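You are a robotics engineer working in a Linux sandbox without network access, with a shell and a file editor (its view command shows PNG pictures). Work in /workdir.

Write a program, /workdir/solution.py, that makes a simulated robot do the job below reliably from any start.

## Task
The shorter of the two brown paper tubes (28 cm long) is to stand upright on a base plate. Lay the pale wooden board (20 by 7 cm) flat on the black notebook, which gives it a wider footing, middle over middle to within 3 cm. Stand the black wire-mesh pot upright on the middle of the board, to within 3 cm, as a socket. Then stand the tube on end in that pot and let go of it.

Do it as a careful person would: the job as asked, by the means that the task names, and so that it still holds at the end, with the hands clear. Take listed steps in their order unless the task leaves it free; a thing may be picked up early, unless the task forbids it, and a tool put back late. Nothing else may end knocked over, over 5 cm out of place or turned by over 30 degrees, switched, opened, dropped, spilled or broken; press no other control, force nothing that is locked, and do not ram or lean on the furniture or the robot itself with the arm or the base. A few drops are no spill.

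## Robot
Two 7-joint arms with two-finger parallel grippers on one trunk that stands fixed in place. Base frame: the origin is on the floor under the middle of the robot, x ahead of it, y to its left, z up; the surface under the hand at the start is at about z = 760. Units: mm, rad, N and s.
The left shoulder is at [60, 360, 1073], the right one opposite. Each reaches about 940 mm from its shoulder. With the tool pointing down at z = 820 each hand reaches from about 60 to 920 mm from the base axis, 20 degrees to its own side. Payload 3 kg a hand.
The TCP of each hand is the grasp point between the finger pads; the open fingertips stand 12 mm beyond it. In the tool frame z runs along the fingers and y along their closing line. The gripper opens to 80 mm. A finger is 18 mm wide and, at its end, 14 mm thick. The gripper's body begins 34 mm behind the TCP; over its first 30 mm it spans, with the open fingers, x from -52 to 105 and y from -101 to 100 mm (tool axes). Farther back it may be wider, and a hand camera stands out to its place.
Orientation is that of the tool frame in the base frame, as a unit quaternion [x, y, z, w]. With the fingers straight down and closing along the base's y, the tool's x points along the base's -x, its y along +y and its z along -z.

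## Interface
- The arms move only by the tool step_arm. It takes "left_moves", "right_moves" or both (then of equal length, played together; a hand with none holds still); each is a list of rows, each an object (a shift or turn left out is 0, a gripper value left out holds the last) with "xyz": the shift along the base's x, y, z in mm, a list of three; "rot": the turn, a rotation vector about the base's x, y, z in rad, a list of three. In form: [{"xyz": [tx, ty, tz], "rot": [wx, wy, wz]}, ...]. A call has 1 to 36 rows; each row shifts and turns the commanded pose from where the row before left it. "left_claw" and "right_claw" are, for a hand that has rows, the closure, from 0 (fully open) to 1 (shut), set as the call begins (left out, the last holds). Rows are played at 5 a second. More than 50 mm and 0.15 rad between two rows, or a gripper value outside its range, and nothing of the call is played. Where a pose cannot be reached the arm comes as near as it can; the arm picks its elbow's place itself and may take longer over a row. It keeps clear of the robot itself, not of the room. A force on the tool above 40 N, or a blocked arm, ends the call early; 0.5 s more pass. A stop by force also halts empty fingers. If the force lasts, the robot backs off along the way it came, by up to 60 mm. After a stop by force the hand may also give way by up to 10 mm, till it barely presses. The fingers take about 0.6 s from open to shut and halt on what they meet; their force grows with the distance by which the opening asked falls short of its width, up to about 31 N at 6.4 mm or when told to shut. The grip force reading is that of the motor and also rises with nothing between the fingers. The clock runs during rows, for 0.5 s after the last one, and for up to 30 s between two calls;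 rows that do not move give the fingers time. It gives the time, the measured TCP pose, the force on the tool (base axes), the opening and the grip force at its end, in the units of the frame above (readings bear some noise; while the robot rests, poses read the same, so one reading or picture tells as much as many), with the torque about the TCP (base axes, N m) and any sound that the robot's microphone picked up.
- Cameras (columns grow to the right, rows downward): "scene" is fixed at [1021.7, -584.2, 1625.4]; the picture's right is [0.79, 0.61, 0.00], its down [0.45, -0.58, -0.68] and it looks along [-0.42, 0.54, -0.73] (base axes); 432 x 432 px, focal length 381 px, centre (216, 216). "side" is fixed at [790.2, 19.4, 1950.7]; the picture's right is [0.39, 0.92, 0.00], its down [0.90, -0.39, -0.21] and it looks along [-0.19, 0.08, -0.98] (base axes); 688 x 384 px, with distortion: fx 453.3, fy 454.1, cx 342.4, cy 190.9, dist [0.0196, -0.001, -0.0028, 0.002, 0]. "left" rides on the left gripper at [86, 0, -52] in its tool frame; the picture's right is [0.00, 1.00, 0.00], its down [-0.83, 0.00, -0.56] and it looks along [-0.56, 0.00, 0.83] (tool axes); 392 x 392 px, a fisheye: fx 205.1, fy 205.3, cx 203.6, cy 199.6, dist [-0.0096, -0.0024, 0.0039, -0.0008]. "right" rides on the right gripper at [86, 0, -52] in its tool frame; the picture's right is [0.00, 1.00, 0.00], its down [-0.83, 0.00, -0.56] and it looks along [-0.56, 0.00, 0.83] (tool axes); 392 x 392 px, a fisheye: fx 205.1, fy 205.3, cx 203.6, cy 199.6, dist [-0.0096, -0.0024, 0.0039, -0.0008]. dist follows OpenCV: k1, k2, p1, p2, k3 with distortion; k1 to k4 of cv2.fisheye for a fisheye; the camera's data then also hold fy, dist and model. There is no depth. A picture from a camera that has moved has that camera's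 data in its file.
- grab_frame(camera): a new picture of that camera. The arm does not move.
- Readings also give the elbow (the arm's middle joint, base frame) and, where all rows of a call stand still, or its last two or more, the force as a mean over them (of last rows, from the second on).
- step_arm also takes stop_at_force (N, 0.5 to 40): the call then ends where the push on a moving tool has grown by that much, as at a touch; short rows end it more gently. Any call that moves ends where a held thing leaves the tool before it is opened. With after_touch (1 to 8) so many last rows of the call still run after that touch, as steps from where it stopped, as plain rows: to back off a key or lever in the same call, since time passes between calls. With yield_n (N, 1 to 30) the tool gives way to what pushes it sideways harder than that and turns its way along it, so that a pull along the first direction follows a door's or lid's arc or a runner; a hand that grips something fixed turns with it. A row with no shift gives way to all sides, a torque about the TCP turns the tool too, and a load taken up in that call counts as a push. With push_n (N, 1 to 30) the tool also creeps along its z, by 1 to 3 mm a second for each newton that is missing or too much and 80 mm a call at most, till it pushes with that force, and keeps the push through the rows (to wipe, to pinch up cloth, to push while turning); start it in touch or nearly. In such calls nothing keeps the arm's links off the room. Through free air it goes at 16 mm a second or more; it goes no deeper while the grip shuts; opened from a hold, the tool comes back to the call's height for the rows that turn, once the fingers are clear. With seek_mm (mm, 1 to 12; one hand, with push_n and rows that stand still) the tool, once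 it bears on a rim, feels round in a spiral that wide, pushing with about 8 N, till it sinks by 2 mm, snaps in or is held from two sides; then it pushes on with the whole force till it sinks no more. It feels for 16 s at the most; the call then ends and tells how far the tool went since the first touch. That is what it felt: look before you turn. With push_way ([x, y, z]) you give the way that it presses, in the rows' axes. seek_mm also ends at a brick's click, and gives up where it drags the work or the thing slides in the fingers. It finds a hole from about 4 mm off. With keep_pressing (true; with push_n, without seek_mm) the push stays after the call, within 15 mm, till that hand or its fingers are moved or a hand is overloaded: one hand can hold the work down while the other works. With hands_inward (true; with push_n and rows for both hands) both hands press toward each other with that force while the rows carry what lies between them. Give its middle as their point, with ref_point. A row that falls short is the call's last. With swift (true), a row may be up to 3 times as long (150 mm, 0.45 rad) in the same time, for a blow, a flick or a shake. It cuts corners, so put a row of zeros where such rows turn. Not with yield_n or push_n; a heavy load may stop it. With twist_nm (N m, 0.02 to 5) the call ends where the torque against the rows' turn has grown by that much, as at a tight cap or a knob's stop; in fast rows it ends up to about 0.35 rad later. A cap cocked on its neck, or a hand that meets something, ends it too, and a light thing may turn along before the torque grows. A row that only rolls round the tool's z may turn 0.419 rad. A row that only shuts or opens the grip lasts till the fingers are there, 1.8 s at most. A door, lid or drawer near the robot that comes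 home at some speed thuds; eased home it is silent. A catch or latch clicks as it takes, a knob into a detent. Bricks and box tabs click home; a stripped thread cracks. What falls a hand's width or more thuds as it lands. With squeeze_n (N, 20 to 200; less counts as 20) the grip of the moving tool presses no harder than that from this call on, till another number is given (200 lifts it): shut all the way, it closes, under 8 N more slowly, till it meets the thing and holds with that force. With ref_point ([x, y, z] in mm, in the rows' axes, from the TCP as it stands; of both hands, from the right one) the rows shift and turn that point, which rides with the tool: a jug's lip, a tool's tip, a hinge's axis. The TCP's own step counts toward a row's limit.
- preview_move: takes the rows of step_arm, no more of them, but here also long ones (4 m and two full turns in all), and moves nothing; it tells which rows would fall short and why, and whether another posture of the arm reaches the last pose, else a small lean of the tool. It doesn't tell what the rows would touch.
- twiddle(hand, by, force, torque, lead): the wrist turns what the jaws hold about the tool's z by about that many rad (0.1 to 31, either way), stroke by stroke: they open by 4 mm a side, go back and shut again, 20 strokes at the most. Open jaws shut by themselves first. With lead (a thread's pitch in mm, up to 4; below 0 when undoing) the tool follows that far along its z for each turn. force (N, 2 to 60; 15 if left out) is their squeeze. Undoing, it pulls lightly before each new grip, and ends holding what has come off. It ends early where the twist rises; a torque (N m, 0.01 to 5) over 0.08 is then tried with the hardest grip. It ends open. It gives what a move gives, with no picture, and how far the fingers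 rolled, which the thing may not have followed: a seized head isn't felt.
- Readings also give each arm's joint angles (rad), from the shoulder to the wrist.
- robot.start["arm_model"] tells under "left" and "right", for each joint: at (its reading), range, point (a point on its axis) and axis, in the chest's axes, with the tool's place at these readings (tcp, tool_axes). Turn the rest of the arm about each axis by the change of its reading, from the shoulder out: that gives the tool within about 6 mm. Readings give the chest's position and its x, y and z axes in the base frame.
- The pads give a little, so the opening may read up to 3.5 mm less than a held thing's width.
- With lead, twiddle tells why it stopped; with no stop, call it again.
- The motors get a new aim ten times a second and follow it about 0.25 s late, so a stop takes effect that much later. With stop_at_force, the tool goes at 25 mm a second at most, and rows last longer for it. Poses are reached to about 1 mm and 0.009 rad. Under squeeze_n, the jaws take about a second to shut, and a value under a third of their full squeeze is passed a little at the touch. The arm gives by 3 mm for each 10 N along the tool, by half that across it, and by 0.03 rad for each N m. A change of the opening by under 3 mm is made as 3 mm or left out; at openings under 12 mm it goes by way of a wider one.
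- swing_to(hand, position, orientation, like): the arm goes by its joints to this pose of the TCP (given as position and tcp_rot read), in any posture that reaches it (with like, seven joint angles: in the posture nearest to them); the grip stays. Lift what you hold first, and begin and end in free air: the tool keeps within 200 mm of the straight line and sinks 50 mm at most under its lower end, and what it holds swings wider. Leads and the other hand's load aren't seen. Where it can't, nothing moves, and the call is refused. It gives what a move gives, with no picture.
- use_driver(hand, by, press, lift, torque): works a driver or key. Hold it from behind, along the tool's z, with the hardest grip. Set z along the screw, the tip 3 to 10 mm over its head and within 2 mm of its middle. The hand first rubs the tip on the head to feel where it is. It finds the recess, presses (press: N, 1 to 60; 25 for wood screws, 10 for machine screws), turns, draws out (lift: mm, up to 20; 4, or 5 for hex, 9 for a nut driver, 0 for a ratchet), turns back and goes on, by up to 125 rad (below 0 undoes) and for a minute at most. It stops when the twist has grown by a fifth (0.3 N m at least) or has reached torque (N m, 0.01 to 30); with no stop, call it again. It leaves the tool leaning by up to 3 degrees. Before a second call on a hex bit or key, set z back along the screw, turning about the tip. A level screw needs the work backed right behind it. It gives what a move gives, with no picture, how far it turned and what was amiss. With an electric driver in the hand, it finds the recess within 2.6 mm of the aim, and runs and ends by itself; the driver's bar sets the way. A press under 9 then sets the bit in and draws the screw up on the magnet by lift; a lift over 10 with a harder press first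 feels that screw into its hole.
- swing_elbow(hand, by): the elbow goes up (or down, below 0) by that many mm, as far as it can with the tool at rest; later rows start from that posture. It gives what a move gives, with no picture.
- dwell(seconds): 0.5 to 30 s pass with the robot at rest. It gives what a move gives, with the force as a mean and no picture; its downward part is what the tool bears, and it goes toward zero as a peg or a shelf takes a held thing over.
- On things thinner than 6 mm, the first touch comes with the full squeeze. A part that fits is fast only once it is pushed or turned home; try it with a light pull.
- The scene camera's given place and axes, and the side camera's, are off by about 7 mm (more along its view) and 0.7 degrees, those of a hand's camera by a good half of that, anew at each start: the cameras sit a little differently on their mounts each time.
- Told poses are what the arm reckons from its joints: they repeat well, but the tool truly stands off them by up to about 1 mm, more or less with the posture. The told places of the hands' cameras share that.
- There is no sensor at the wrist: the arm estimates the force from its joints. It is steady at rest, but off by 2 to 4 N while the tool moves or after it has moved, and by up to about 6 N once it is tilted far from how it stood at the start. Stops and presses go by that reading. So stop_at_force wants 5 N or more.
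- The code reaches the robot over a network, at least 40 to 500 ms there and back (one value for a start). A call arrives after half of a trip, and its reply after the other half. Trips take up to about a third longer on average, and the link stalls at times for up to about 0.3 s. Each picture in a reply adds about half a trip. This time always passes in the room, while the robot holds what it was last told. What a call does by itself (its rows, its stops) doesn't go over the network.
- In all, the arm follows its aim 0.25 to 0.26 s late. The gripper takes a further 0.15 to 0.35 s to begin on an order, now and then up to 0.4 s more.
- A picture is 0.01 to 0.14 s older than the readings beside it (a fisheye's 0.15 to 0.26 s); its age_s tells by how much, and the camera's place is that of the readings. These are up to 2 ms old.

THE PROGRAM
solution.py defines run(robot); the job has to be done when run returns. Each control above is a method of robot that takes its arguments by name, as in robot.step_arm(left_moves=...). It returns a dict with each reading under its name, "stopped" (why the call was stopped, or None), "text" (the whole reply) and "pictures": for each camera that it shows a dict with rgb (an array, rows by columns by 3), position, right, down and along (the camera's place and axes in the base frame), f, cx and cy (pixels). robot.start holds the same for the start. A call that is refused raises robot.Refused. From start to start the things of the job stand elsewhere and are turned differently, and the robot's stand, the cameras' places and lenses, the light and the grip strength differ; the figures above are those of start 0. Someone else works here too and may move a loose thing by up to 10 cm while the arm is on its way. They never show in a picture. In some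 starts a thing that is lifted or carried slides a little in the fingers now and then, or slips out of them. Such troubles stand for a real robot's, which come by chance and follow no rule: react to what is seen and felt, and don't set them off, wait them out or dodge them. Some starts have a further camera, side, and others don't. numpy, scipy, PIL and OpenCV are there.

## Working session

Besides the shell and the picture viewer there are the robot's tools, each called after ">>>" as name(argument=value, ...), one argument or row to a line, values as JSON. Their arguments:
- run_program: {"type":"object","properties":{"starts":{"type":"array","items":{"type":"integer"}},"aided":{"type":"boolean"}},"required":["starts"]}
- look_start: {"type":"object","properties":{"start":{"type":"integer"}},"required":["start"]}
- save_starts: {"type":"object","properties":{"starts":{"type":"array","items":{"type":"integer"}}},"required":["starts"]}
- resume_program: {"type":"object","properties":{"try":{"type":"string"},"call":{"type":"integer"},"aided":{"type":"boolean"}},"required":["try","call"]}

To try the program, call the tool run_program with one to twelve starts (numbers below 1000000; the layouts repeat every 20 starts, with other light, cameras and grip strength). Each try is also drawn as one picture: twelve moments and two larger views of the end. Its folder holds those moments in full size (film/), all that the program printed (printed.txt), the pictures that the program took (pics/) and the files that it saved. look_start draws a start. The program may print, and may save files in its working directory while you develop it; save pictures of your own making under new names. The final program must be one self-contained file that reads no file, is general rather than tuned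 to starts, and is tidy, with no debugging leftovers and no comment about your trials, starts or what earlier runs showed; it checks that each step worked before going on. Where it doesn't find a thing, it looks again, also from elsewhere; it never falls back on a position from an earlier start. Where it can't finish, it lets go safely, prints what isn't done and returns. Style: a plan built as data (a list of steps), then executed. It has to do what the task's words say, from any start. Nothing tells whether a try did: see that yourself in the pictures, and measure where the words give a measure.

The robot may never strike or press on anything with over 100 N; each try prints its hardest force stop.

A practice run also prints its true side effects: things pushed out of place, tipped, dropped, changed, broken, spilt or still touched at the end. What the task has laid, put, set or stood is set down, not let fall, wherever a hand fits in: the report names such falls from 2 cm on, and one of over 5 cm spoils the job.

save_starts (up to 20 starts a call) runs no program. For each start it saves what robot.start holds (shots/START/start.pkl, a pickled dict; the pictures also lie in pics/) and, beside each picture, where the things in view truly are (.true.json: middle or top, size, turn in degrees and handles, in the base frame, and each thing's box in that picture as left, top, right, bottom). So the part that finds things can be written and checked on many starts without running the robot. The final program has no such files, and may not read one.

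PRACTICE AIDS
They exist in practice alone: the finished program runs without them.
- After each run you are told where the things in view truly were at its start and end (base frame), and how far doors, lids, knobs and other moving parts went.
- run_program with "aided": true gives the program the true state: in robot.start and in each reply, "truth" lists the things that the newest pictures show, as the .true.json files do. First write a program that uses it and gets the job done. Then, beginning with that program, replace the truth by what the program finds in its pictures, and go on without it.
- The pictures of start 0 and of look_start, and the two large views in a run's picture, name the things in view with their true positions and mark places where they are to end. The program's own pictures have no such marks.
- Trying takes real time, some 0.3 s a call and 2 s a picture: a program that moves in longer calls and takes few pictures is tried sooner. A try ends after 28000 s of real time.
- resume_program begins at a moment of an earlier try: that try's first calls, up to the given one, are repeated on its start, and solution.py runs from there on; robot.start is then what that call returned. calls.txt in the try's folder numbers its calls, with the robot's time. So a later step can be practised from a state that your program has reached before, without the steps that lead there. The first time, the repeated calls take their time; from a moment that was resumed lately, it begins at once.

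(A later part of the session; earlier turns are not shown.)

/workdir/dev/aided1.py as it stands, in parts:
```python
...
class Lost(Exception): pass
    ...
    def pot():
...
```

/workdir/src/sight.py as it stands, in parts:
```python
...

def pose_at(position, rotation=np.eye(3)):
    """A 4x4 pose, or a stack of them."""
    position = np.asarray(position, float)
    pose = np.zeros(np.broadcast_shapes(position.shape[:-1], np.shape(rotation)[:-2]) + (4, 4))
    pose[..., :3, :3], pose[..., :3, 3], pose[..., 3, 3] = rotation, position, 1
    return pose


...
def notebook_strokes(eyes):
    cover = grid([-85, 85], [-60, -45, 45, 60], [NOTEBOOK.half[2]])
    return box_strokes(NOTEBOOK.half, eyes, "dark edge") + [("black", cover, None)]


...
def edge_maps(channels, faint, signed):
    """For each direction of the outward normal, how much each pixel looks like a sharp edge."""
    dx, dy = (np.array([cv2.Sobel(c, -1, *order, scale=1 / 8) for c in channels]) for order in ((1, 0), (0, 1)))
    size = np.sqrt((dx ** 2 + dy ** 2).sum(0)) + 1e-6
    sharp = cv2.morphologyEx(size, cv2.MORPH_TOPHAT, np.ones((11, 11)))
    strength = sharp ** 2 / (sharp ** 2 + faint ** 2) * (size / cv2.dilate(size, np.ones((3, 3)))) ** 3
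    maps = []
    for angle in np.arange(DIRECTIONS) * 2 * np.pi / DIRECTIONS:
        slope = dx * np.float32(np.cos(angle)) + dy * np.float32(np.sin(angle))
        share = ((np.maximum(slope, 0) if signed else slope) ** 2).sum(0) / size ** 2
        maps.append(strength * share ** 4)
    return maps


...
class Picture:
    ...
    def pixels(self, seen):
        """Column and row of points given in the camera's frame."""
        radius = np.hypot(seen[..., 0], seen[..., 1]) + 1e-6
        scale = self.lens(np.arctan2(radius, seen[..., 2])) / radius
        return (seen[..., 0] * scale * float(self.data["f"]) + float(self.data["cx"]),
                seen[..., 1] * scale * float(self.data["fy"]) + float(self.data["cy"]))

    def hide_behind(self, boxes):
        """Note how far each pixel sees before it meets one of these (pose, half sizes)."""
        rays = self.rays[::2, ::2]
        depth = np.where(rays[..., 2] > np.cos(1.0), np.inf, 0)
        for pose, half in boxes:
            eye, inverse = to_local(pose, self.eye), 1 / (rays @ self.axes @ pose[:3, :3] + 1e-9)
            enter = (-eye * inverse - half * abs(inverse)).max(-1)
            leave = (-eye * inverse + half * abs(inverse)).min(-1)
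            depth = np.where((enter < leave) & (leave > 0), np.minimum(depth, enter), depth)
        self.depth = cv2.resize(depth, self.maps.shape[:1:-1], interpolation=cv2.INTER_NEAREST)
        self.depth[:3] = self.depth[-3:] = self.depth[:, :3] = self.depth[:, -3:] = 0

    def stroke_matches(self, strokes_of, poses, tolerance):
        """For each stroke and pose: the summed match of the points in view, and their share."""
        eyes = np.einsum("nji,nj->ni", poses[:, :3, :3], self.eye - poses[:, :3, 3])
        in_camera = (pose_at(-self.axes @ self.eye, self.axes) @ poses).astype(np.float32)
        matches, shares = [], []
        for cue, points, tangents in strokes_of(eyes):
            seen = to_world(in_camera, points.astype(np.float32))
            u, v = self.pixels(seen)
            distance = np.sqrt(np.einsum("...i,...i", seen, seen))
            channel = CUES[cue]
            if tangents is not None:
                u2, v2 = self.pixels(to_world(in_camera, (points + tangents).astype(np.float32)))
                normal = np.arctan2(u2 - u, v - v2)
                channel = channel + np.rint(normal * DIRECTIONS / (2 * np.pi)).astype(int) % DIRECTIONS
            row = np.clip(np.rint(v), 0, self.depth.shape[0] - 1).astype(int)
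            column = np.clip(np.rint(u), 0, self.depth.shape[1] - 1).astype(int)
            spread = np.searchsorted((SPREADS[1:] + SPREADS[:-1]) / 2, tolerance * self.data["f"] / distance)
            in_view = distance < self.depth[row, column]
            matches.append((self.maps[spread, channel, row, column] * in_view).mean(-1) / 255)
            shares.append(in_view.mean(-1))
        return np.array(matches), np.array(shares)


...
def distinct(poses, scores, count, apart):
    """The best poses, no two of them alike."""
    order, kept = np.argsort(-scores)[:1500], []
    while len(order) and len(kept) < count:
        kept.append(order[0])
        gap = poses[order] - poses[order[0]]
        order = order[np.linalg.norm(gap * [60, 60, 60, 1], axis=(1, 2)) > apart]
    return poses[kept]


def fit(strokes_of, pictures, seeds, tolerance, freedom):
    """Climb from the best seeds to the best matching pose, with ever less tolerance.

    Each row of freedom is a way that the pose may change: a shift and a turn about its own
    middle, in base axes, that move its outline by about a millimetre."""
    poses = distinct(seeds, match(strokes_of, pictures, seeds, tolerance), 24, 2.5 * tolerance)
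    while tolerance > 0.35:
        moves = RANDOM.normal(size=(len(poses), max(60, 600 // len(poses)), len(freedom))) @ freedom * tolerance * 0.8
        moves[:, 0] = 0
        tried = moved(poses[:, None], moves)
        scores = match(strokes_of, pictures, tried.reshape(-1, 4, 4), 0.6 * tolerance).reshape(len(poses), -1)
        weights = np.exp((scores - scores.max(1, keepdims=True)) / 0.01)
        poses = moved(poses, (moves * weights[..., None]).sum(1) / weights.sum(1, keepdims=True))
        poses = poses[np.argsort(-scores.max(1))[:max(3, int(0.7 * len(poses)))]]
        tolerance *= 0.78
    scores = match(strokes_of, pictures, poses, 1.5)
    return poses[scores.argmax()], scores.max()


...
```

```bash
cd /workdir && cat > src/a_geometry.py <<'EOF'
"""Lay the board on the notebook, stand the pot on the board, and stand the short tube in the pot.

Things are found by matching their outlines in the pictures of the hand cameras. In each step of
PLAN one hand carries while the other one watches. Units: mm, rad, N; poses are 4x4 matrices.
"""
from contextlib import suppress
from dataclasses import dataclass, replace
from typing import Callable, Optional

import cv2
import numpy as np
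from scipy.spatial.transform import Rotation

TABLE_Z = 760.0
X, Y, Z = np.eye(3)
RANDOM = np.random.default_rng(0)


class Setback(Exception):
    """Something did not go as planned; the message says what."""


# ---------------------------------------------------------------- geometry

def pose_at(position=(0, 0, 0), rotation=np.eye(3)):
    """A pose, or a stack of poses."""
    position = np.asarray(position, float)
    pose = np.zeros(np.broadcast_shapes(position.shape[:-1], rotation.shape[:-2]) + (4, 4))
    pose[..., :3, :3], pose[..., :3, 3], pose[..., 3, 3] = rotation, position, 1
    return pose


def turn(vectors):
    return Rotation.from_rotvec(vectors.reshape(-1, 3)).as_matrix().reshape(vectors.shape[:-1] + (3, 3))


def shifted(pose, shift):
    return pose_at(pose[..., :3, 3] + shift, pose[..., :3, :3])


def moved(poses, moves):
    """The poses after shifts and turns about their own middles, both in base axes."""
    return pose_at(poses[..., :3, 3] + moves[..., :3], turn(moves[..., 3:]) @ poses[..., :3, :3])


def to_world(pose, points):
    return points @ np.swapaxes(pose[..., :3, :3], -1, -2) + pose[..., None, :3, 3]


def to_local(pose, points):
    return (points - pose[:3, 3]) @ pose[:3, :3]


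def lowest(pose, half):
    """The height of the lowest corner of a box."""
    return pose[..., 2, 3] - abs(pose[..., 2, :3]) @ half


def box_points(half, spacing):
    return grid(*(np.linspace(-h, h, int(np.ceil(2 * h / spacing)) + 1) for h in half))


def grid(*axes):
    return np.stack(np.meshgrid(*axes, indexing="ij"), -1).reshape(-1, len(axes))


def length(vectors):
    return np.linalg.norm(vectors, axis=-1)


def heading(vectors):
    return np.arctan2(vectors[..., 1], vectors[..., 0])


def toward(angle):
    return np.stack([np.cos(angle), np.sin(angle), 0 * angle], -1)


def angles(count):
    return np.arange(count) * 2 * np.pi / count


EOF
cat > src/b_things.py <<'EOF'
# ---------------------------------------------------------------- things
# For eyes placed in its own frame, a thing gives the strokes that a picture should show:
# (cue, points, tangents). Tangents run anticlockwise round the outline as the eye sees it.

SPAN = np.linspace(-0.9, 0.9, 12)


def box_strokes(half, eyes, cue, top_edges=False):
    strokes = []
    for out in (X, Y, -X, -Y):
        along = np.cross(Z, out)
        edge = (out + SPAN[:, None] * along) * half
        side_seen = (eyes @ out > abs(out @ half))[:, None]
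        low = side_seen & ~(top_edges & (np.arange(len(SPAN)) % 2 == 0))
        strokes.append((cue, edge + np.where(low, -half[2], half[2])[..., None] * Z, along))
    return strokes


def notebook_strokes(eyes):
    cover = grid([-85, 85], [-60, -45, 45, 60], [NOTEBOOK.half[2]])
    return box_strokes(NOTEBOOK.half, eyes, "dark edge") + [("black", cover, None)]


def board_strokes(eyes):
    face = grid([-80, -40, 0, 40, 80], [-15, 15], [BOARD.half[2]])
    return box_strokes(BOARD.half, eyes, "edge", top_edges=True) + [("brown", face, None)]


def band_strokes(radius, level, eyes, outside):
    """The near and far halves of the outer (1) or inner (-1) outline of a solid band of the pot."""
    sense = outside * np.sign(eyes[:, 2] - level)[:, None, None]
    strokes = []
    for side in (0, np.pi):
        around = heading(eyes)[:, None] + side + SPAN * np.pi / 2
        far = np.sign(radius - (toward(around) * eyes[:, None]).sum(-1, keepdims=True))
        points = radius * toward(around) + (level + 3 * sense * far) * Z
        strokes.append(("dark edge", points, sense * toward(around + np.pi / 2)))
    return strokes


def pot_strokes(eyes):
    rim = band_strokes(40.3, 44, eyes, 1) + band_strokes(38.5, 44, eyes, -1)
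    floor = [("black", 22 * toward(angles(12)) - 47 * Z, None)]
    return rim + band_strokes(40.3, -46, eyes, 1) + floor


def tube_strokes(eyes):
    radius, end = 26, TUBE.half[2]
    facing = heading(eyes)[:, None]
    seen = np.arccos(np.minimum(radius / length(eyes[:, :2]), 0.99))[:, None]
    strokes = [("brown", radius * toward(facing) + 0.8 * end * SPAN[:, None] * Z, None)]
    for sign in (1, -1):
        strokes.append(("edge", radius * toward(facing + sign * seen) + end * SPAN[:, None] * Z, sign * Z))
        from_beyond = sign * eyes[:, 2:] > end
        around = facing + SPAN * np.where(from_beyond, np.pi, seen)
        sense = sign * np.where(from_beyond, 1, -1)[..., None]
        strokes.append(("edge", radius * toward(around) + sign * end * Z, sense * toward(around + np.pi / 2)))
    return strokes


def pad_strokes(opening):
    """The outlines of a hand's two black finger pads, in the tool frame."""
    pad = np.array([[8.7, 2, 9.3], [8.7, 9.4, 9.3], [8.7, 9.4, -4.8], [-8.7, 9.4, -4.8], [-8.7, 2, -4.8]])
    strokes = []
    for side in (1, -1):
        corners = (pad + opening / 2 * Y) * [1, side, 1]
        for a, b in zip(corners, corners[1:]):
            strokes.append(("dark edge", (a + b) / 2 + 0.45 * SPAN[:, None] * (b - a), side * (a - b) / length(a - b)))
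    return strokes


@dataclass(frozen=True, eq=False)
class Thing:
    name: str
    half: np.ndarray        # half sizes; a flat thing's length is along x, a round thing's axis along z
    strokes: Callable
    is_round: bool
    alike: np.ndarray       # the turns that leave it looking the same
    stances: np.ndarray     # the orientations in which it can rest

    def points(self):
        if not self.is_round:
            return box_points(self.half, 18)
        rings = grid(angles(14), np.linspace(-1, 1, int(self.half[2] / 8)))
        return (toward(rings[:, 0]) + rings[:, 1:] * Z) * self.half

    def bottom(self, pose):
        if not self.is_round:
            return lowest(pose, self.half)
        return pose[..., 2, 3] - abs(pose[..., 2, 2]) * self.half[2] - length(pose[..., 2, :2]) * self.half[0]

    def apart(self, a, b):
        """By about how much its farthest end differs between two poses."""
        axes = [2] if self.is_round else [0, 2]
        sine = max(length(np.cross(a[:3, axis], b[:3, axis])) for axis in axes)
        return length(a[:3, 3] - b[:3, 3]) + sine * self.half.max()

    def freedom(self, pose, resting):
        """The moves by which a pose is fitted, each worth about a millimetre at the outline."""
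        if resting:
            spins = self.is_round and abs(pose[2, 2]) > 0.99
            shifts, turns = np.array([X, Y]), np.array([Z * (not spins) / self.half.max()])
        else:
            levers = [self.half[2], self.half[2], np.inf] if self.is_round else self.half[[1, 0, 0]]
            shifts, turns = np.eye(3), (pose[:3, :3] / levers).T
        return np.vstack([np.c_[shifts, 0 * shifts], np.c_[0 * turns, turns]])


def spins(count, share=1.0):
    return turn(share * angles(count)[:, None] * Z)


ON_SIDE = turn(np.pi / 2 * Y)
NOTEBOOK = Thing("notebook", np.array([105, 76, 6.5]), notebook_strokes, False, spins(2), spins(24, 0.5))
BOARD = Thing("board", np.array([100, 30, 6.0]), board_strokes, False, spins(2), spins(24, 0.5))
POT = Thing("pot", np.array([40, 40, 49.0]), pot_strokes, True, spins(24), np.vstack([spins(1), spins(24) @ ON_SIDE]))
TUBE = Thing("tube", np.array([28, 28, 141.5]), tube_strokes, True,
             np.vstack([spins(24), spins(24) @ turn(np.pi * X)]), np.vstack([spins(1), spins(30, 0.5) @ ON_SIDE]))
THINGS = (NOTEBOOK, BOARD, POT, TUBE)


EOF
cat > src/c_pictures.py <<'EOF'
# ---------------------------------------------------------------- pictures

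DIRECTIONS = 24
SPREADS = np.array([0, 1, 2, 3, 5, 8])
CUES = {"dark edge": 0, "edge": DIRECTIONS, "black": 2 * DIRECTIONS, "brown": 2 * DIRECTIONS + 1}
UNSEEN = 0.3    # the match that is credited to what is out of view


def ramp(value, low, high):
    return np.clip((value - low) / (high - low), 0, 1)


def edge_maps(channels, faint, signed):
    """For each direction of the outward normal, how much each pixel looks like a sharp edge."""
    dx, dy = (np.array([cv2.Sobel(c, -1, *order, scale=1 / 8) for c in channels]) for order in ((1, 0), (0, 1)))
    size = np.sqrt((dx ** 2 + dy ** 2).sum(0)) + 1e-6
    sharp = cv2.morphologyEx(size, cv2.MORPH_TOPHAT, np.ones((11, 11)))
    strength = sharp ** 2 / (sharp ** 2 + faint ** 2) * (size / cv2.dilate(size, np.ones((3, 3)))) ** 3
    maps = []
    for cosine, sine, _ in toward(angles(DIRECTIONS)).tolist():
        slope = dx * cosine + dy * sine
        share = ((np.maximum(slope, 0) if signed else slope) ** 2).sum(0) / size ** 2
        maps.append(strength * np.square(np.square(share)))
    return maps


def cue_maps(rgb):
    """All cues at each width of tolerance, as [spread, cue, row, column] from 0 to 255."""
    red, green, blue = np.log(cv2.GaussianBlur(rgb.astype(np.float32), (0, 0), 0.8) + 15).transpose(2, 0, 1)
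    light, pale, warm = (red + green) / 2, blue - green, red - green
    edges = edge_maps([light], 0.03, True) + edge_maps([1.5 * light, pale], 0.018, False)
    black = ramp(pale, -0.35, -0.2) * ramp(light, 5.3, 5.0)
    brown = ramp(pale, -0.9, -0.7) * ramp(pale, -0.12, -0.22) * ramp(warm, 0.4, 0.28) * ramp(warm, -0.12, -0.05)
    maps = (255 * np.array(edges + [black, brown])).astype(np.uint8)
    discs = [cv2.getStructuringElement(cv2.MORPH_ELLIPSE, (2 * s + 1, 2 * s + 1)) for s in SPREADS]
    return np.array([[cv2.dilate(m, disc) for m in maps[:-2]] + list(maps[-2:]) for disc in discs])


class Picture:
    """A picture of a fisheye camera, which tells how well strokes at some pose match it."""

    def __init__(self, data, shift):
        self.data = data
        self.eye = data["position"] + shift
        self.axes = np.array([data["right"], data["down"], data["along"]])
        self.maps = cue_maps(data["rgb"])
        self.rays = self.pixel_rays()
        self.hide_behind([])

    def lens(self, angle):
        return angle * np.polyval(np.r_[self.data["dist"][::-1], 1].astype(np.float32), angle ** 2)

    def pixel_rays(self):
        """The directions of every other pixel, in base axes."""
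        rows, columns = np.indices(self.maps.shape[2:])[:, ::2, ::2]
        u, v = (columns - self.data["cx"]) / self.data["f"], (rows - self.data["cy"]) / self.data["fy"]
        radius, table = np.hypot(u, v) + 1e-9, np.linspace(0, 1.5, 100)
        angle = np.interp(radius, self.lens(table), table)
        return np.stack([u / radius * np.sin(angle), v / radius * np.sin(angle), np.cos(angle)], -1) @ self.axes

    def pixels(self, seen):
        """Column and row of points given in the camera's frame."""
        radius = np.hypot(seen[..., 0], seen[..., 1]) + 1e-6
        scale = self.lens(np.arctan2(radius, seen[..., 2])) / radius
        return (seen[..., 0] * scale * float(self.data["f"]) + float(self.data["cx"]),
                seen[..., 1] * scale * float(self.data["fy"]) + float(self.data["cy"]))

    def hide_behind(self, boxes):
        """Note how far each pixel sees before it meets one of these (pose, half sizes)."""
        depth = np.where(self.rays @ self.axes[2] > np.cos(1.0), np.inf, 0)
        for pose, half in boxes:
            inverse = 1 / (np.tensordot(pose[:3, :3], self.rays, (0, 2)) + 1e-9)
            middle, span = -to_local(pose, self.eye)[:, None, None] * inverse, half[:, None, None] * abs(inverse)
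            enter, leave = (middle - span).max(0), (middle + span).min(0)
            depth = np.where((enter < leave) & (leave > 0), np.minimum(depth, enter), depth)
        self.depth = cv2.resize(depth, self.maps.shape[:1:-1], interpolation=cv2.INTER_NEAREST)
        self.depth[:3] = self.depth[-3:] = self.depth[:, :3] = self.depth[:, -3:] = 0

    def stroke_matches(self, strokes_of, poses, tolerance):
        """For each stroke and pose: the summed match of the points in view, and their share."""
        eyes = np.einsum("nji,nj->ni", poses[:, :3, :3], self.eye - poses[:, :3, 3])
        in_camera = (pose_at(-self.axes @ self.eye, self.axes) @ poses).astype(np.float32)
        matches, shares = [], []
        for cue, points, tangents in strokes_of(eyes):
            seen = to_world(in_camera, points.astype(np.float32))
            u, v = self.pixels(seen)
            distance = np.sqrt(np.einsum("...i,...i", seen, seen))
            channel = CUES[cue]
            if tangents is not None:
                u2, v2 = self.pixels(to_world(in_camera, (points + tangents).astype(np.float32)))
                normal = np.arctan2(u2 - u, v - v2)
                channel = channel + np.rint(normal * DIRECTIONS / (2 * np.pi)).astype(int) % DIRECTIONS
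            row = np.clip(np.rint(v), 0, self.depth.shape[0] - 1).astype(int)
            column = np.clip(np.rint(u), 0, self.depth.shape[1] - 1).astype(int)
            spread = np.searchsorted((SPREADS[1:] + SPREADS[:-1]) / 2, tolerance * self.data["f"] / distance)
            weight = (distance < self.depth[row, column]) * np.minimum(450 / distance, 1.5) ** 2
            matches.append((self.maps[spread, channel, row, column] * weight).mean(-1) / 255)
            shares.append(weight.mean(-1))
        return np.array(matches), np.array(shares)


def share_in_view(strokes_of, pictures, pose):
    shares = sum(picture.stroke_matches(strokes_of, pose[None], 0)[1] for picture in pictures)
    return np.minimum(shares, 1).mean()


def match(strokes_of, pictures, poses, tolerance=1.5):
    """How well each pose matches the pictures, from 0 to 1. It takes every stroke to match well."""
    scores = []
    for chunk in np.array_split(poses, len(poses) // 3000 + 1):
        matches, shares = np.sum([picture.stroke_matches(strokes_of, chunk, tolerance) for picture in pictures], 0)
        missing = np.maximum(0.7 - shares, 0)
        strokes = (matches + UNSEEN * missing) / (shares + missing)
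        scores.append(np.sqrt(strokes + 0.02).mean(0) ** 2 - 0.02)
    return np.concatenate(scores)


def distinct(poses, scores, count, apart):
    """The best poses, no two of them alike."""
    order, kept = np.argsort(-scores)[:1500], []
    while len(order) and len(kept) < count:
        kept.append(order[0])
        gap = poses[order] - poses[order[0]]
        order = order[np.linalg.norm(gap * [60, 60, 60, 1], axis=(1, 2)) > apart]
    return poses[kept]


def fit(strokes_of, pictures, seeds, tolerance, freedom):
    """Climb from the best seeds to the best matching pose, with ever less tolerance."""
    poses = distinct(seeds, match(strokes_of, pictures, seeds, tolerance), 24, 2.5 * tolerance)
    while tolerance > 0.35:
        moves = RANDOM.normal(size=(len(poses), max(60, 600 // len(poses)), len(freedom))) @ freedom * tolerance * 0.8
        moves[:, 0] = 0
        tried = moved(poses[:, None], moves).reshape(-1, 4, 4)
        scores = match(strokes_of, pictures, tried, 0.6 * tolerance).reshape(len(poses), -1)
        weights = np.exp((scores - scores.max(1, keepdims=True)) / 0.01)
        poses = moved(poses, (moves * weights[..., None]).sum(1) / weights.sum(1, keepdims=True))
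        poses = poses[np.argsort(-scores.max(1))[:max(3, int(0.7 * len(poses)))]]
        tolerance *= 0.78
    scores = match(strokes_of, pictures, poses)
    return poses[scores.argmax()], scores.max()


EOF
cat > src/d_hands.py <<'EOF'
# ---------------------------------------------------------------- hands
# A tool pose also has six coordinates: x, y, z, twist, roll and pitch. The twist is the heading
# of the hand's camera side. It stays between 0 and a full turn, so the wrist never winds up.

FINGERS_DOWN = np.diag([1.0, -1.0, -1.0])
CAMERA_IN_TOOL = np.array([86.0, 0, -52])
FULL_OPENING = 80.0


def tool_pose(place):
    place = np.asarray(place, float)
    rotation = turn(place[..., 3:4] * Z) @ FINGERS_DOWN @ turn(place[..., 4:5] * X + place[..., 5:6] * Y)
    return pose_at(place[..., :3], rotation)


def tool_place(pose):
    axis = np.cross(-Z, pose[..., :3, 2])
    lean = axis * (np.arctan2(length(axis), -pose[..., 2, 2]) / (length(axis) + 1e-9))[..., None]
    upright = turn(-lean) @ pose[..., :3, :3]
    twist = heading(upright[..., 0]) % (2 * np.pi)
    return np.concatenate([pose[..., :3, 3], twist[..., None], np.einsum("...ji,...j", upright, lean)[..., :2]], -1)


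def drawn_back(pose, distance):
    return pose @ pose_at(-distance * Z)


def path_through(way, pace=20, swing=0.1):
    """Poses along a way, at most pace mm and swing rad apart."""
    places = tool_place(np.array(way))
    pieces = [places[:1]]
    for a, b in zip(places, places[1:]):
        count = int(max(length(b[:3] - a[:3]) / pace, length(b[3:] - a[3:]) / swing)) + 1
        pieces.append(np.linspace(a, b, count + 1)[1:])
    return tool_pose(np.vstack(pieces))


def rows_along(path):
    shifts = np.diff(path[:, :3, 3], axis=0)
    turns = Rotation.from_matrix(path[1:, :3, :3] @ path[:-1, :3, :3].transpose(0, 2, 1)).as_rotvec()
    return [{"xyz": xyz, "rot": rot} for xyz, rot in zip(shifts.tolist(), turns.tolist())]


def hand_boxes(opening):
    """Fingers, palm, wrist and camera mount, as (pose in the tool frame, half sizes)."""
    fingers = [((0, side * (opening / 2 + 12), -11), (11, 12, 23)) for side in (1, -1)]
    body = [((0, 0, -92), (34, 105, 58)), ((0, 0, -210), (120, 120, 60)), ((26, 0, -92), (82, 45, 58))]
    return [(pose_at(middle), np.array(half, float)) for middle, half in fingers + body]


def collides(poses, boxes, points, margin=0):
    """For each tool pose, whether a box that rides on the tool meets a point or the table."""
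    hit = np.zeros(len(poses), bool)
    for box, half in boxes:
        placed = poses @ box
        local = (points - placed[:, None, :3, 3]) @ placed[:, :3, :3]
        hit |= (abs(local) < half + margin).all(-1).any(-1) | (lowest(placed, half) < TABLE_Z + margin)
    return hit


class Hand:
    def __init__(self, robot, readings, name, side):
        self.robot, self.readings, self.name, self.side = robot, readings, name, side
        self.shoulder = np.array([60, 360 * side, 1073])
        self.park_pose = tool_pose([650, 340 * side, 1080, np.pi, 0, 0])
        self.camera_shift = np.zeros(3)
        self.load = None        # the thing that it holds
        self.load_pose = None   # in the tool frame

    @property
    def pose(self):
        rotation = Rotation.from_quat(self.readings[self.name + "_tcp_rot"]).as_matrix()
        return pose_at(self.readings[self.name + "_position"], rotation)

    @property
    def opening(self):
        return self.readings[self.name + "_opening"]

    def boxes(self):
        return hand_boxes(self.opening) + ([(self.load_pose, self.load.half)] if self.load else [])

    def points(self, margin):
        return np.vstack([to_world(self.pose @ box, box_points(half + margin, 35)) for box, half in self.boxes()])

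    def picture(self):
        data = self.robot.grab_frame(camera=self.name)["pictures"][self.name]
        return Picture(data, self.pose[:3, :3] @ self.camera_shift)

    def calibrate_camera(self):
        """Learn how far the camera sits off its told place, from where it sees the finger pads."""
        seeds = self.pose @ pose_at(box_points([14, 14, 14], 1.5))
        seen, score = fit(lambda eyes: pad_strokes(self.opening), [self.picture()], seeds, 1.2, np.eye(6)[:3])
        if score > 0.55:
            self.camera_shift -= to_local(self.pose, seen[:3, 3])

    def stretch(self, poses):
        """How far the wrist is from the shoulder; the straight arm spans 719."""
        wrist = drawn_back(poses, 207)[..., :3, 3] - self.shoulder
        along = (wrist * poses[..., :3, 2]).sum(-1)
        return np.hypot(along, length(np.cross(wrist, poses[..., :3, 2])) - 88)

    def strain(self, poses):
        """How awkward the poses are for the arm; infinite where they are out of the question."""
        twist, roll, pitch = np.moveaxis(tool_place(poses)[..., 3:], -1, 0)
        easy_twist = np.pi + heading(poses[..., :3, 3] - self.shoulder) + 1.5 * self.side * np.maximum(pitch, 0)
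        stretch = self.stretch(poses)
        strain = (np.maximum(stretch - 600, 0) / 55) ** 2 + ((twist - easy_twist) / 1.2) ** 2
        strain += 4 * np.minimum(np.hypot(roll, pitch), 0.6) + 4 * abs(roll)
        return np.where((stretch > 710) | (abs(twist - np.pi) > 2.9) | (pitch < -1.1), np.inf, strain)

    def reaches(self, way):
        rows = rows_along(path_through([self.pose, *way], 1000, 0.4))
        try:
            return "fall short" not in self.robot.preview_move(**{self.name + "_moves": rows})["text"]
        except self.robot.Refused:
            return False

    def play(self, rows, opening=None, **options):
        """Play the rows; tell whether a touch ended them."""
        if opening is not None:
            options[self.name + "_claw"] = 1 - opening / FULL_OPENING
        for first in range(0, len(rows), 36):
            try:
                self.readings.update(self.robot.step_arm(**{self.name + "_moves": rows[first:first + 36]}, **options))
            except self.robot.Refused as refusal:
                raise Setback(f"a move of the {self.name} hand was refused: {refusal}") from refusal
            stopped = self.readings["stopped"] or ""
            if self.load and ("left the tool" in stopped or self.opening < 1):
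                lost, self.load = self.load, None
                raise Setback(f"the {lost.name} slipped out of the fingers")
            if "as much as was asked" in stopped:
                return True
            if stopped:
                raise Setback(f"the {self.name} hand was stopped: {stopped}")
        return False

    def move(self, way, pace=30, **options):
        """Go through the poses at pace mm a row; tell whether a touch ended the move."""
        touched = self.play(rows_along(path_through([self.pose, *way], pace)) + [{}], **options)
        if not touched and length(self.pose[:3, 3] - way[-1][:3, 3]) > 8:
            raise Setback(f"the {self.name} hand fell short of its pose")
        return touched

    def set_fingers(self, opening, **options):
        self.play([{}] * 5, opening, **options)


EOF
cat > src/e_plan.py <<'EOF'
# ---------------------------------------------------------------- the plan
# A hold is a pose of the tool in the thing's frame, with a cost: the lower, the safer the hold.

def board_holds():
    """Across its width, the fingertips just short of its underside."""
    along, twist, pitch = grid([0, 30, -30, 55, -55], angles(2), [0, -0.35, 0.35]).T
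    return tool_pose(np.c_[along, 0 * along, 8.5 + 7 * abs(pitch), twist, 0 * along, pitch]), (along / 25) ** 2


def pot_holds():
    """By its rim, one finger inside. Leaning holds also suit a pot that lies on its side."""
    around, side, lean = grid(angles(24), [1, -1], [0, 0.6, 0.85]).T
    twist = around + side * np.pi / 2
    position = 38.5 * toward(around) + lean[:, None] * (8 * toward(twist) + 7 * Z) + 35 * Z
    return tool_pose(np.c_[position, twist, 0 * lean, -lean]), 2 * lean


def tube_holds():
    """Across it, a little off its middle, so that its longer part hangs down when it is turned."""
    holds, costs = [], []
    for along, cost in ((22, 0), (45, 2), (70, 5)):
        holds.append(pose_at(rotation=TUBE.alike) @ pose_at([-4, 0, along], turn(-np.pi / 2 * Y) @ FINGERS_DOWN))
        costs.append(np.full(len(TUBE.alike), cost))
    return np.vstack(holds), np.concatenate(costs)


@dataclass(frozen=True, eq=False)
class Step:
    words: str
    thing: Thing
    base: Optional[Thing]   # None: back on the table, where it was first seen
    holds: tuple
    opening: float          # of the fingers before and after the hold
    held_opening: tuple     # the least and most opening that shows a hold
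    squeeze: float
    height: float           # of the thing's middle over the base's middle, when done
    off_middle: float       # the most that counts as done
    lean: float             # likewise


PLAN = [
    Step("lay the board flat on the middle of the notebook", BOARD, NOTEBOOK, board_holds(),
         opening=74, held_opening=(54, 64), squeeze=200, height=12.5, off_middle=20, lean=0.05),
    Step("stand the pot upright on the middle of the board", POT, BOARD, pot_holds(),
         opening=38, held_opening=(1, 12), squeeze=200, height=55, off_middle=18, lean=0.08),
    Step("stand the tube on end in the pot", TUBE, POT, tube_holds(),
         opening=80, held_opening=(36, 58), squeeze=20, height=95.5, off_middle=30, lean=0.3),
]


EOF
cat > src/f_scene.py <<'EOF'
# ---------------------------------------------------------------- the scene

TABLE_SPOTS = grid(np.arange(480, 1000, 12.0), np.arange(-660, 720, 12.0))
SURE, FOUND = 0.72, 0.52    # matches that end a search at once, and that count as a find


class Scene:
    """Where the things were last seen."""

    def __init__(self, hands):
        self.hands = hands
        self.poses = {}
        self.homes = {}

    def obstacles(self, hand, *ignored):
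        """Points on the things and round the other hand."""
        things = [to_world(pose, thing.points()) for thing, pose in self.poses.items() if thing not in ignored]
        return np.vstack(things + [other.points(25) for other in self.hands if other is not hand])

    def hide_others(self, pictures, thing):
        boxes = [(pose, other.half) for other, pose in self.poses.items() if other is not thing]
        for hand in self.hands:
            boxes += [(hand.pose @ box, half) for box, half in hand_boxes(hand.opening)[:4]]
            if hand.load not in (None, thing):
                boxes.append((hand.pose @ hand.load_pose, hand.load.half))
        for picture in pictures:
            picture.hide_behind(boxes)

    def settled(self, thing, poses):
        """The poses let down onto the table, or onto the flat thing that is under their middle."""
        support = np.full(len(poses), TABLE_Z)
        for flat in (NOTEBOOK, BOARD):
            if flat in self.poses and THINGS.index(flat) < THINGS.index(thing):
                over = (abs(to_local(self.poses[flat], poses[:, :3, 3])[:, :2]) < flat.half[:2]).all(-1)
                support[over] = self.poses[flat][2, 3] + flat.half[2]
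        return shifted(poses, (support - thing.bottom(poses))[:, None] * Z)

    def search(self, thing, pictures, spots):
        """The best match among the ways that the thing can rest at these spots."""
        seeds = self.settled(thing, pose_at(np.c_[spots, np.full(len(spots), TABLE_Z)][:, None], thing.stances).reshape(-1, 4, 4))
        return fit(thing.strokes, pictures, seeds, 9, thing.freedom(pose_at(rotation=thing.stances[-1]), True))

    def refine(self, thing, pictures, pose):
        """The best match near a pose; it leans, as on an edge, only where that matches clearly better."""
        pose, score = fit(thing.strokes, pictures, pose[None], 4, thing.freedom(pose, True))
        leaning, better = fit(thing.strokes, pictures, pose[None], 7, thing.freedom(pose, False))
        leans = length(np.cross(pose[:3, 2], leaning[:3, 2])) * thing.half.max() > 5
        if leans and better > score + 0.08 and -5 < thing.bottom(leaning) - TABLE_Z < 35:
            return leaning, better - 0.08
        return pose, score

    def find(self, thing, pictures):
        """Bring a thing's pose up to date, or forget it if it is gone; tell whether it was seen."""
        self.hide_others(pictures, thing)
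        known = self.poses.get(thing)
        if known is None:
            pose, score = self.refine(thing, pictures, self.search(thing, pictures, TABLE_SPOTS)[0])
        elif share_in_view(thing.strokes, pictures, known) < 0.4:
            return False
        else:
            pose, score = self.refine(thing, pictures, known)
            score += 0.1
            if score < SURE:
                nearby = TABLE_SPOTS[length(TABLE_SPOTS - known[:2, 3]) < 140]
                if len(nearby):
                    other = self.refine(thing, pictures, self.search(thing, pictures, nearby)[0])
                    pose, score = max((pose, score), other, key=lambda found: found[1])
        if score < FOUND:
            self.poses.pop(thing, None)
            return False
        self.poses[thing] = pose
        self.homes.setdefault(thing, pose)
        return True

    def find_load(self, hand, pictures):
        """Bring up to date how the load sits in the fingers, in which it can slide and pivot."""
        thing, known = hand.load, hand.pose @ hand.load_pose
        self.hide_others(pictures, thing)
        along, deeper, pivot = grid(np.arange(-96, 97, 6), np.arange(-12, 19, 6), np.arange(-5, 6) * 0.06).T
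        slides = pose_at(np.c_[along, 0 * along, deeper], turn(pivot[:, None] * Y))
        pose, score = fit(thing.strokes, pictures, hand.pose @ slides @ hand.load_pose, 4, thing.freedom(known, False))
        if score > max(FOUND, match(thing.strokes, pictures, known[None], 2)[0] + 0.05):
            hand.load_pose = np.linalg.inv(hand.pose) @ pose

    def goals(self, step):
        """The poses in which the step may leave its thing."""
        alike = pose_at(rotation=step.thing.alike)
        if step.base is None:
            homes = shifted(self.homes[step.thing], np.array([0, 70, -70, 140, -140])[:, None] * Y)
            return (homes[:, None] @ alike).reshape(-1, 4, 4)
        if step.base not in self.poses:
            raise Setback(f"the {step.base.name} is not where it was")
        base = self.poses[step.base]
        return pose_at(base[:3, 3] + step.height * Z, turn(heading(base[:3, 0]) * Z)) @ alike

    def in_place(self, step):
        if step.thing not in self.poses or step.base not in self.poses:
            return False
        pose = self.poses[step.thing]
        offset = pose[:3, 3] - self.poses[step.base][:3, 3]
        upright = pose[2, 2] if step.thing is POT else abs(pose[2, 2])
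        return length(offset[:2]) < step.off_middle and abs(offset[2] - step.height) < 8 and upright > np.cos(step.lean)

    def lies_on_notebook(self, thing):
        pose = self.poses[thing]
        near = length(pose[:2, 3] - self.poses[NOTEBOOK][:2, 3]) < NOTEBOOK.half[0] + thing.half.max()
        return near and pose[2, 3] > TABLE_Z + 5 + pose[2, 3] - thing.bottom(pose) * 1


EOF
echo ok
```

```text
ok
```

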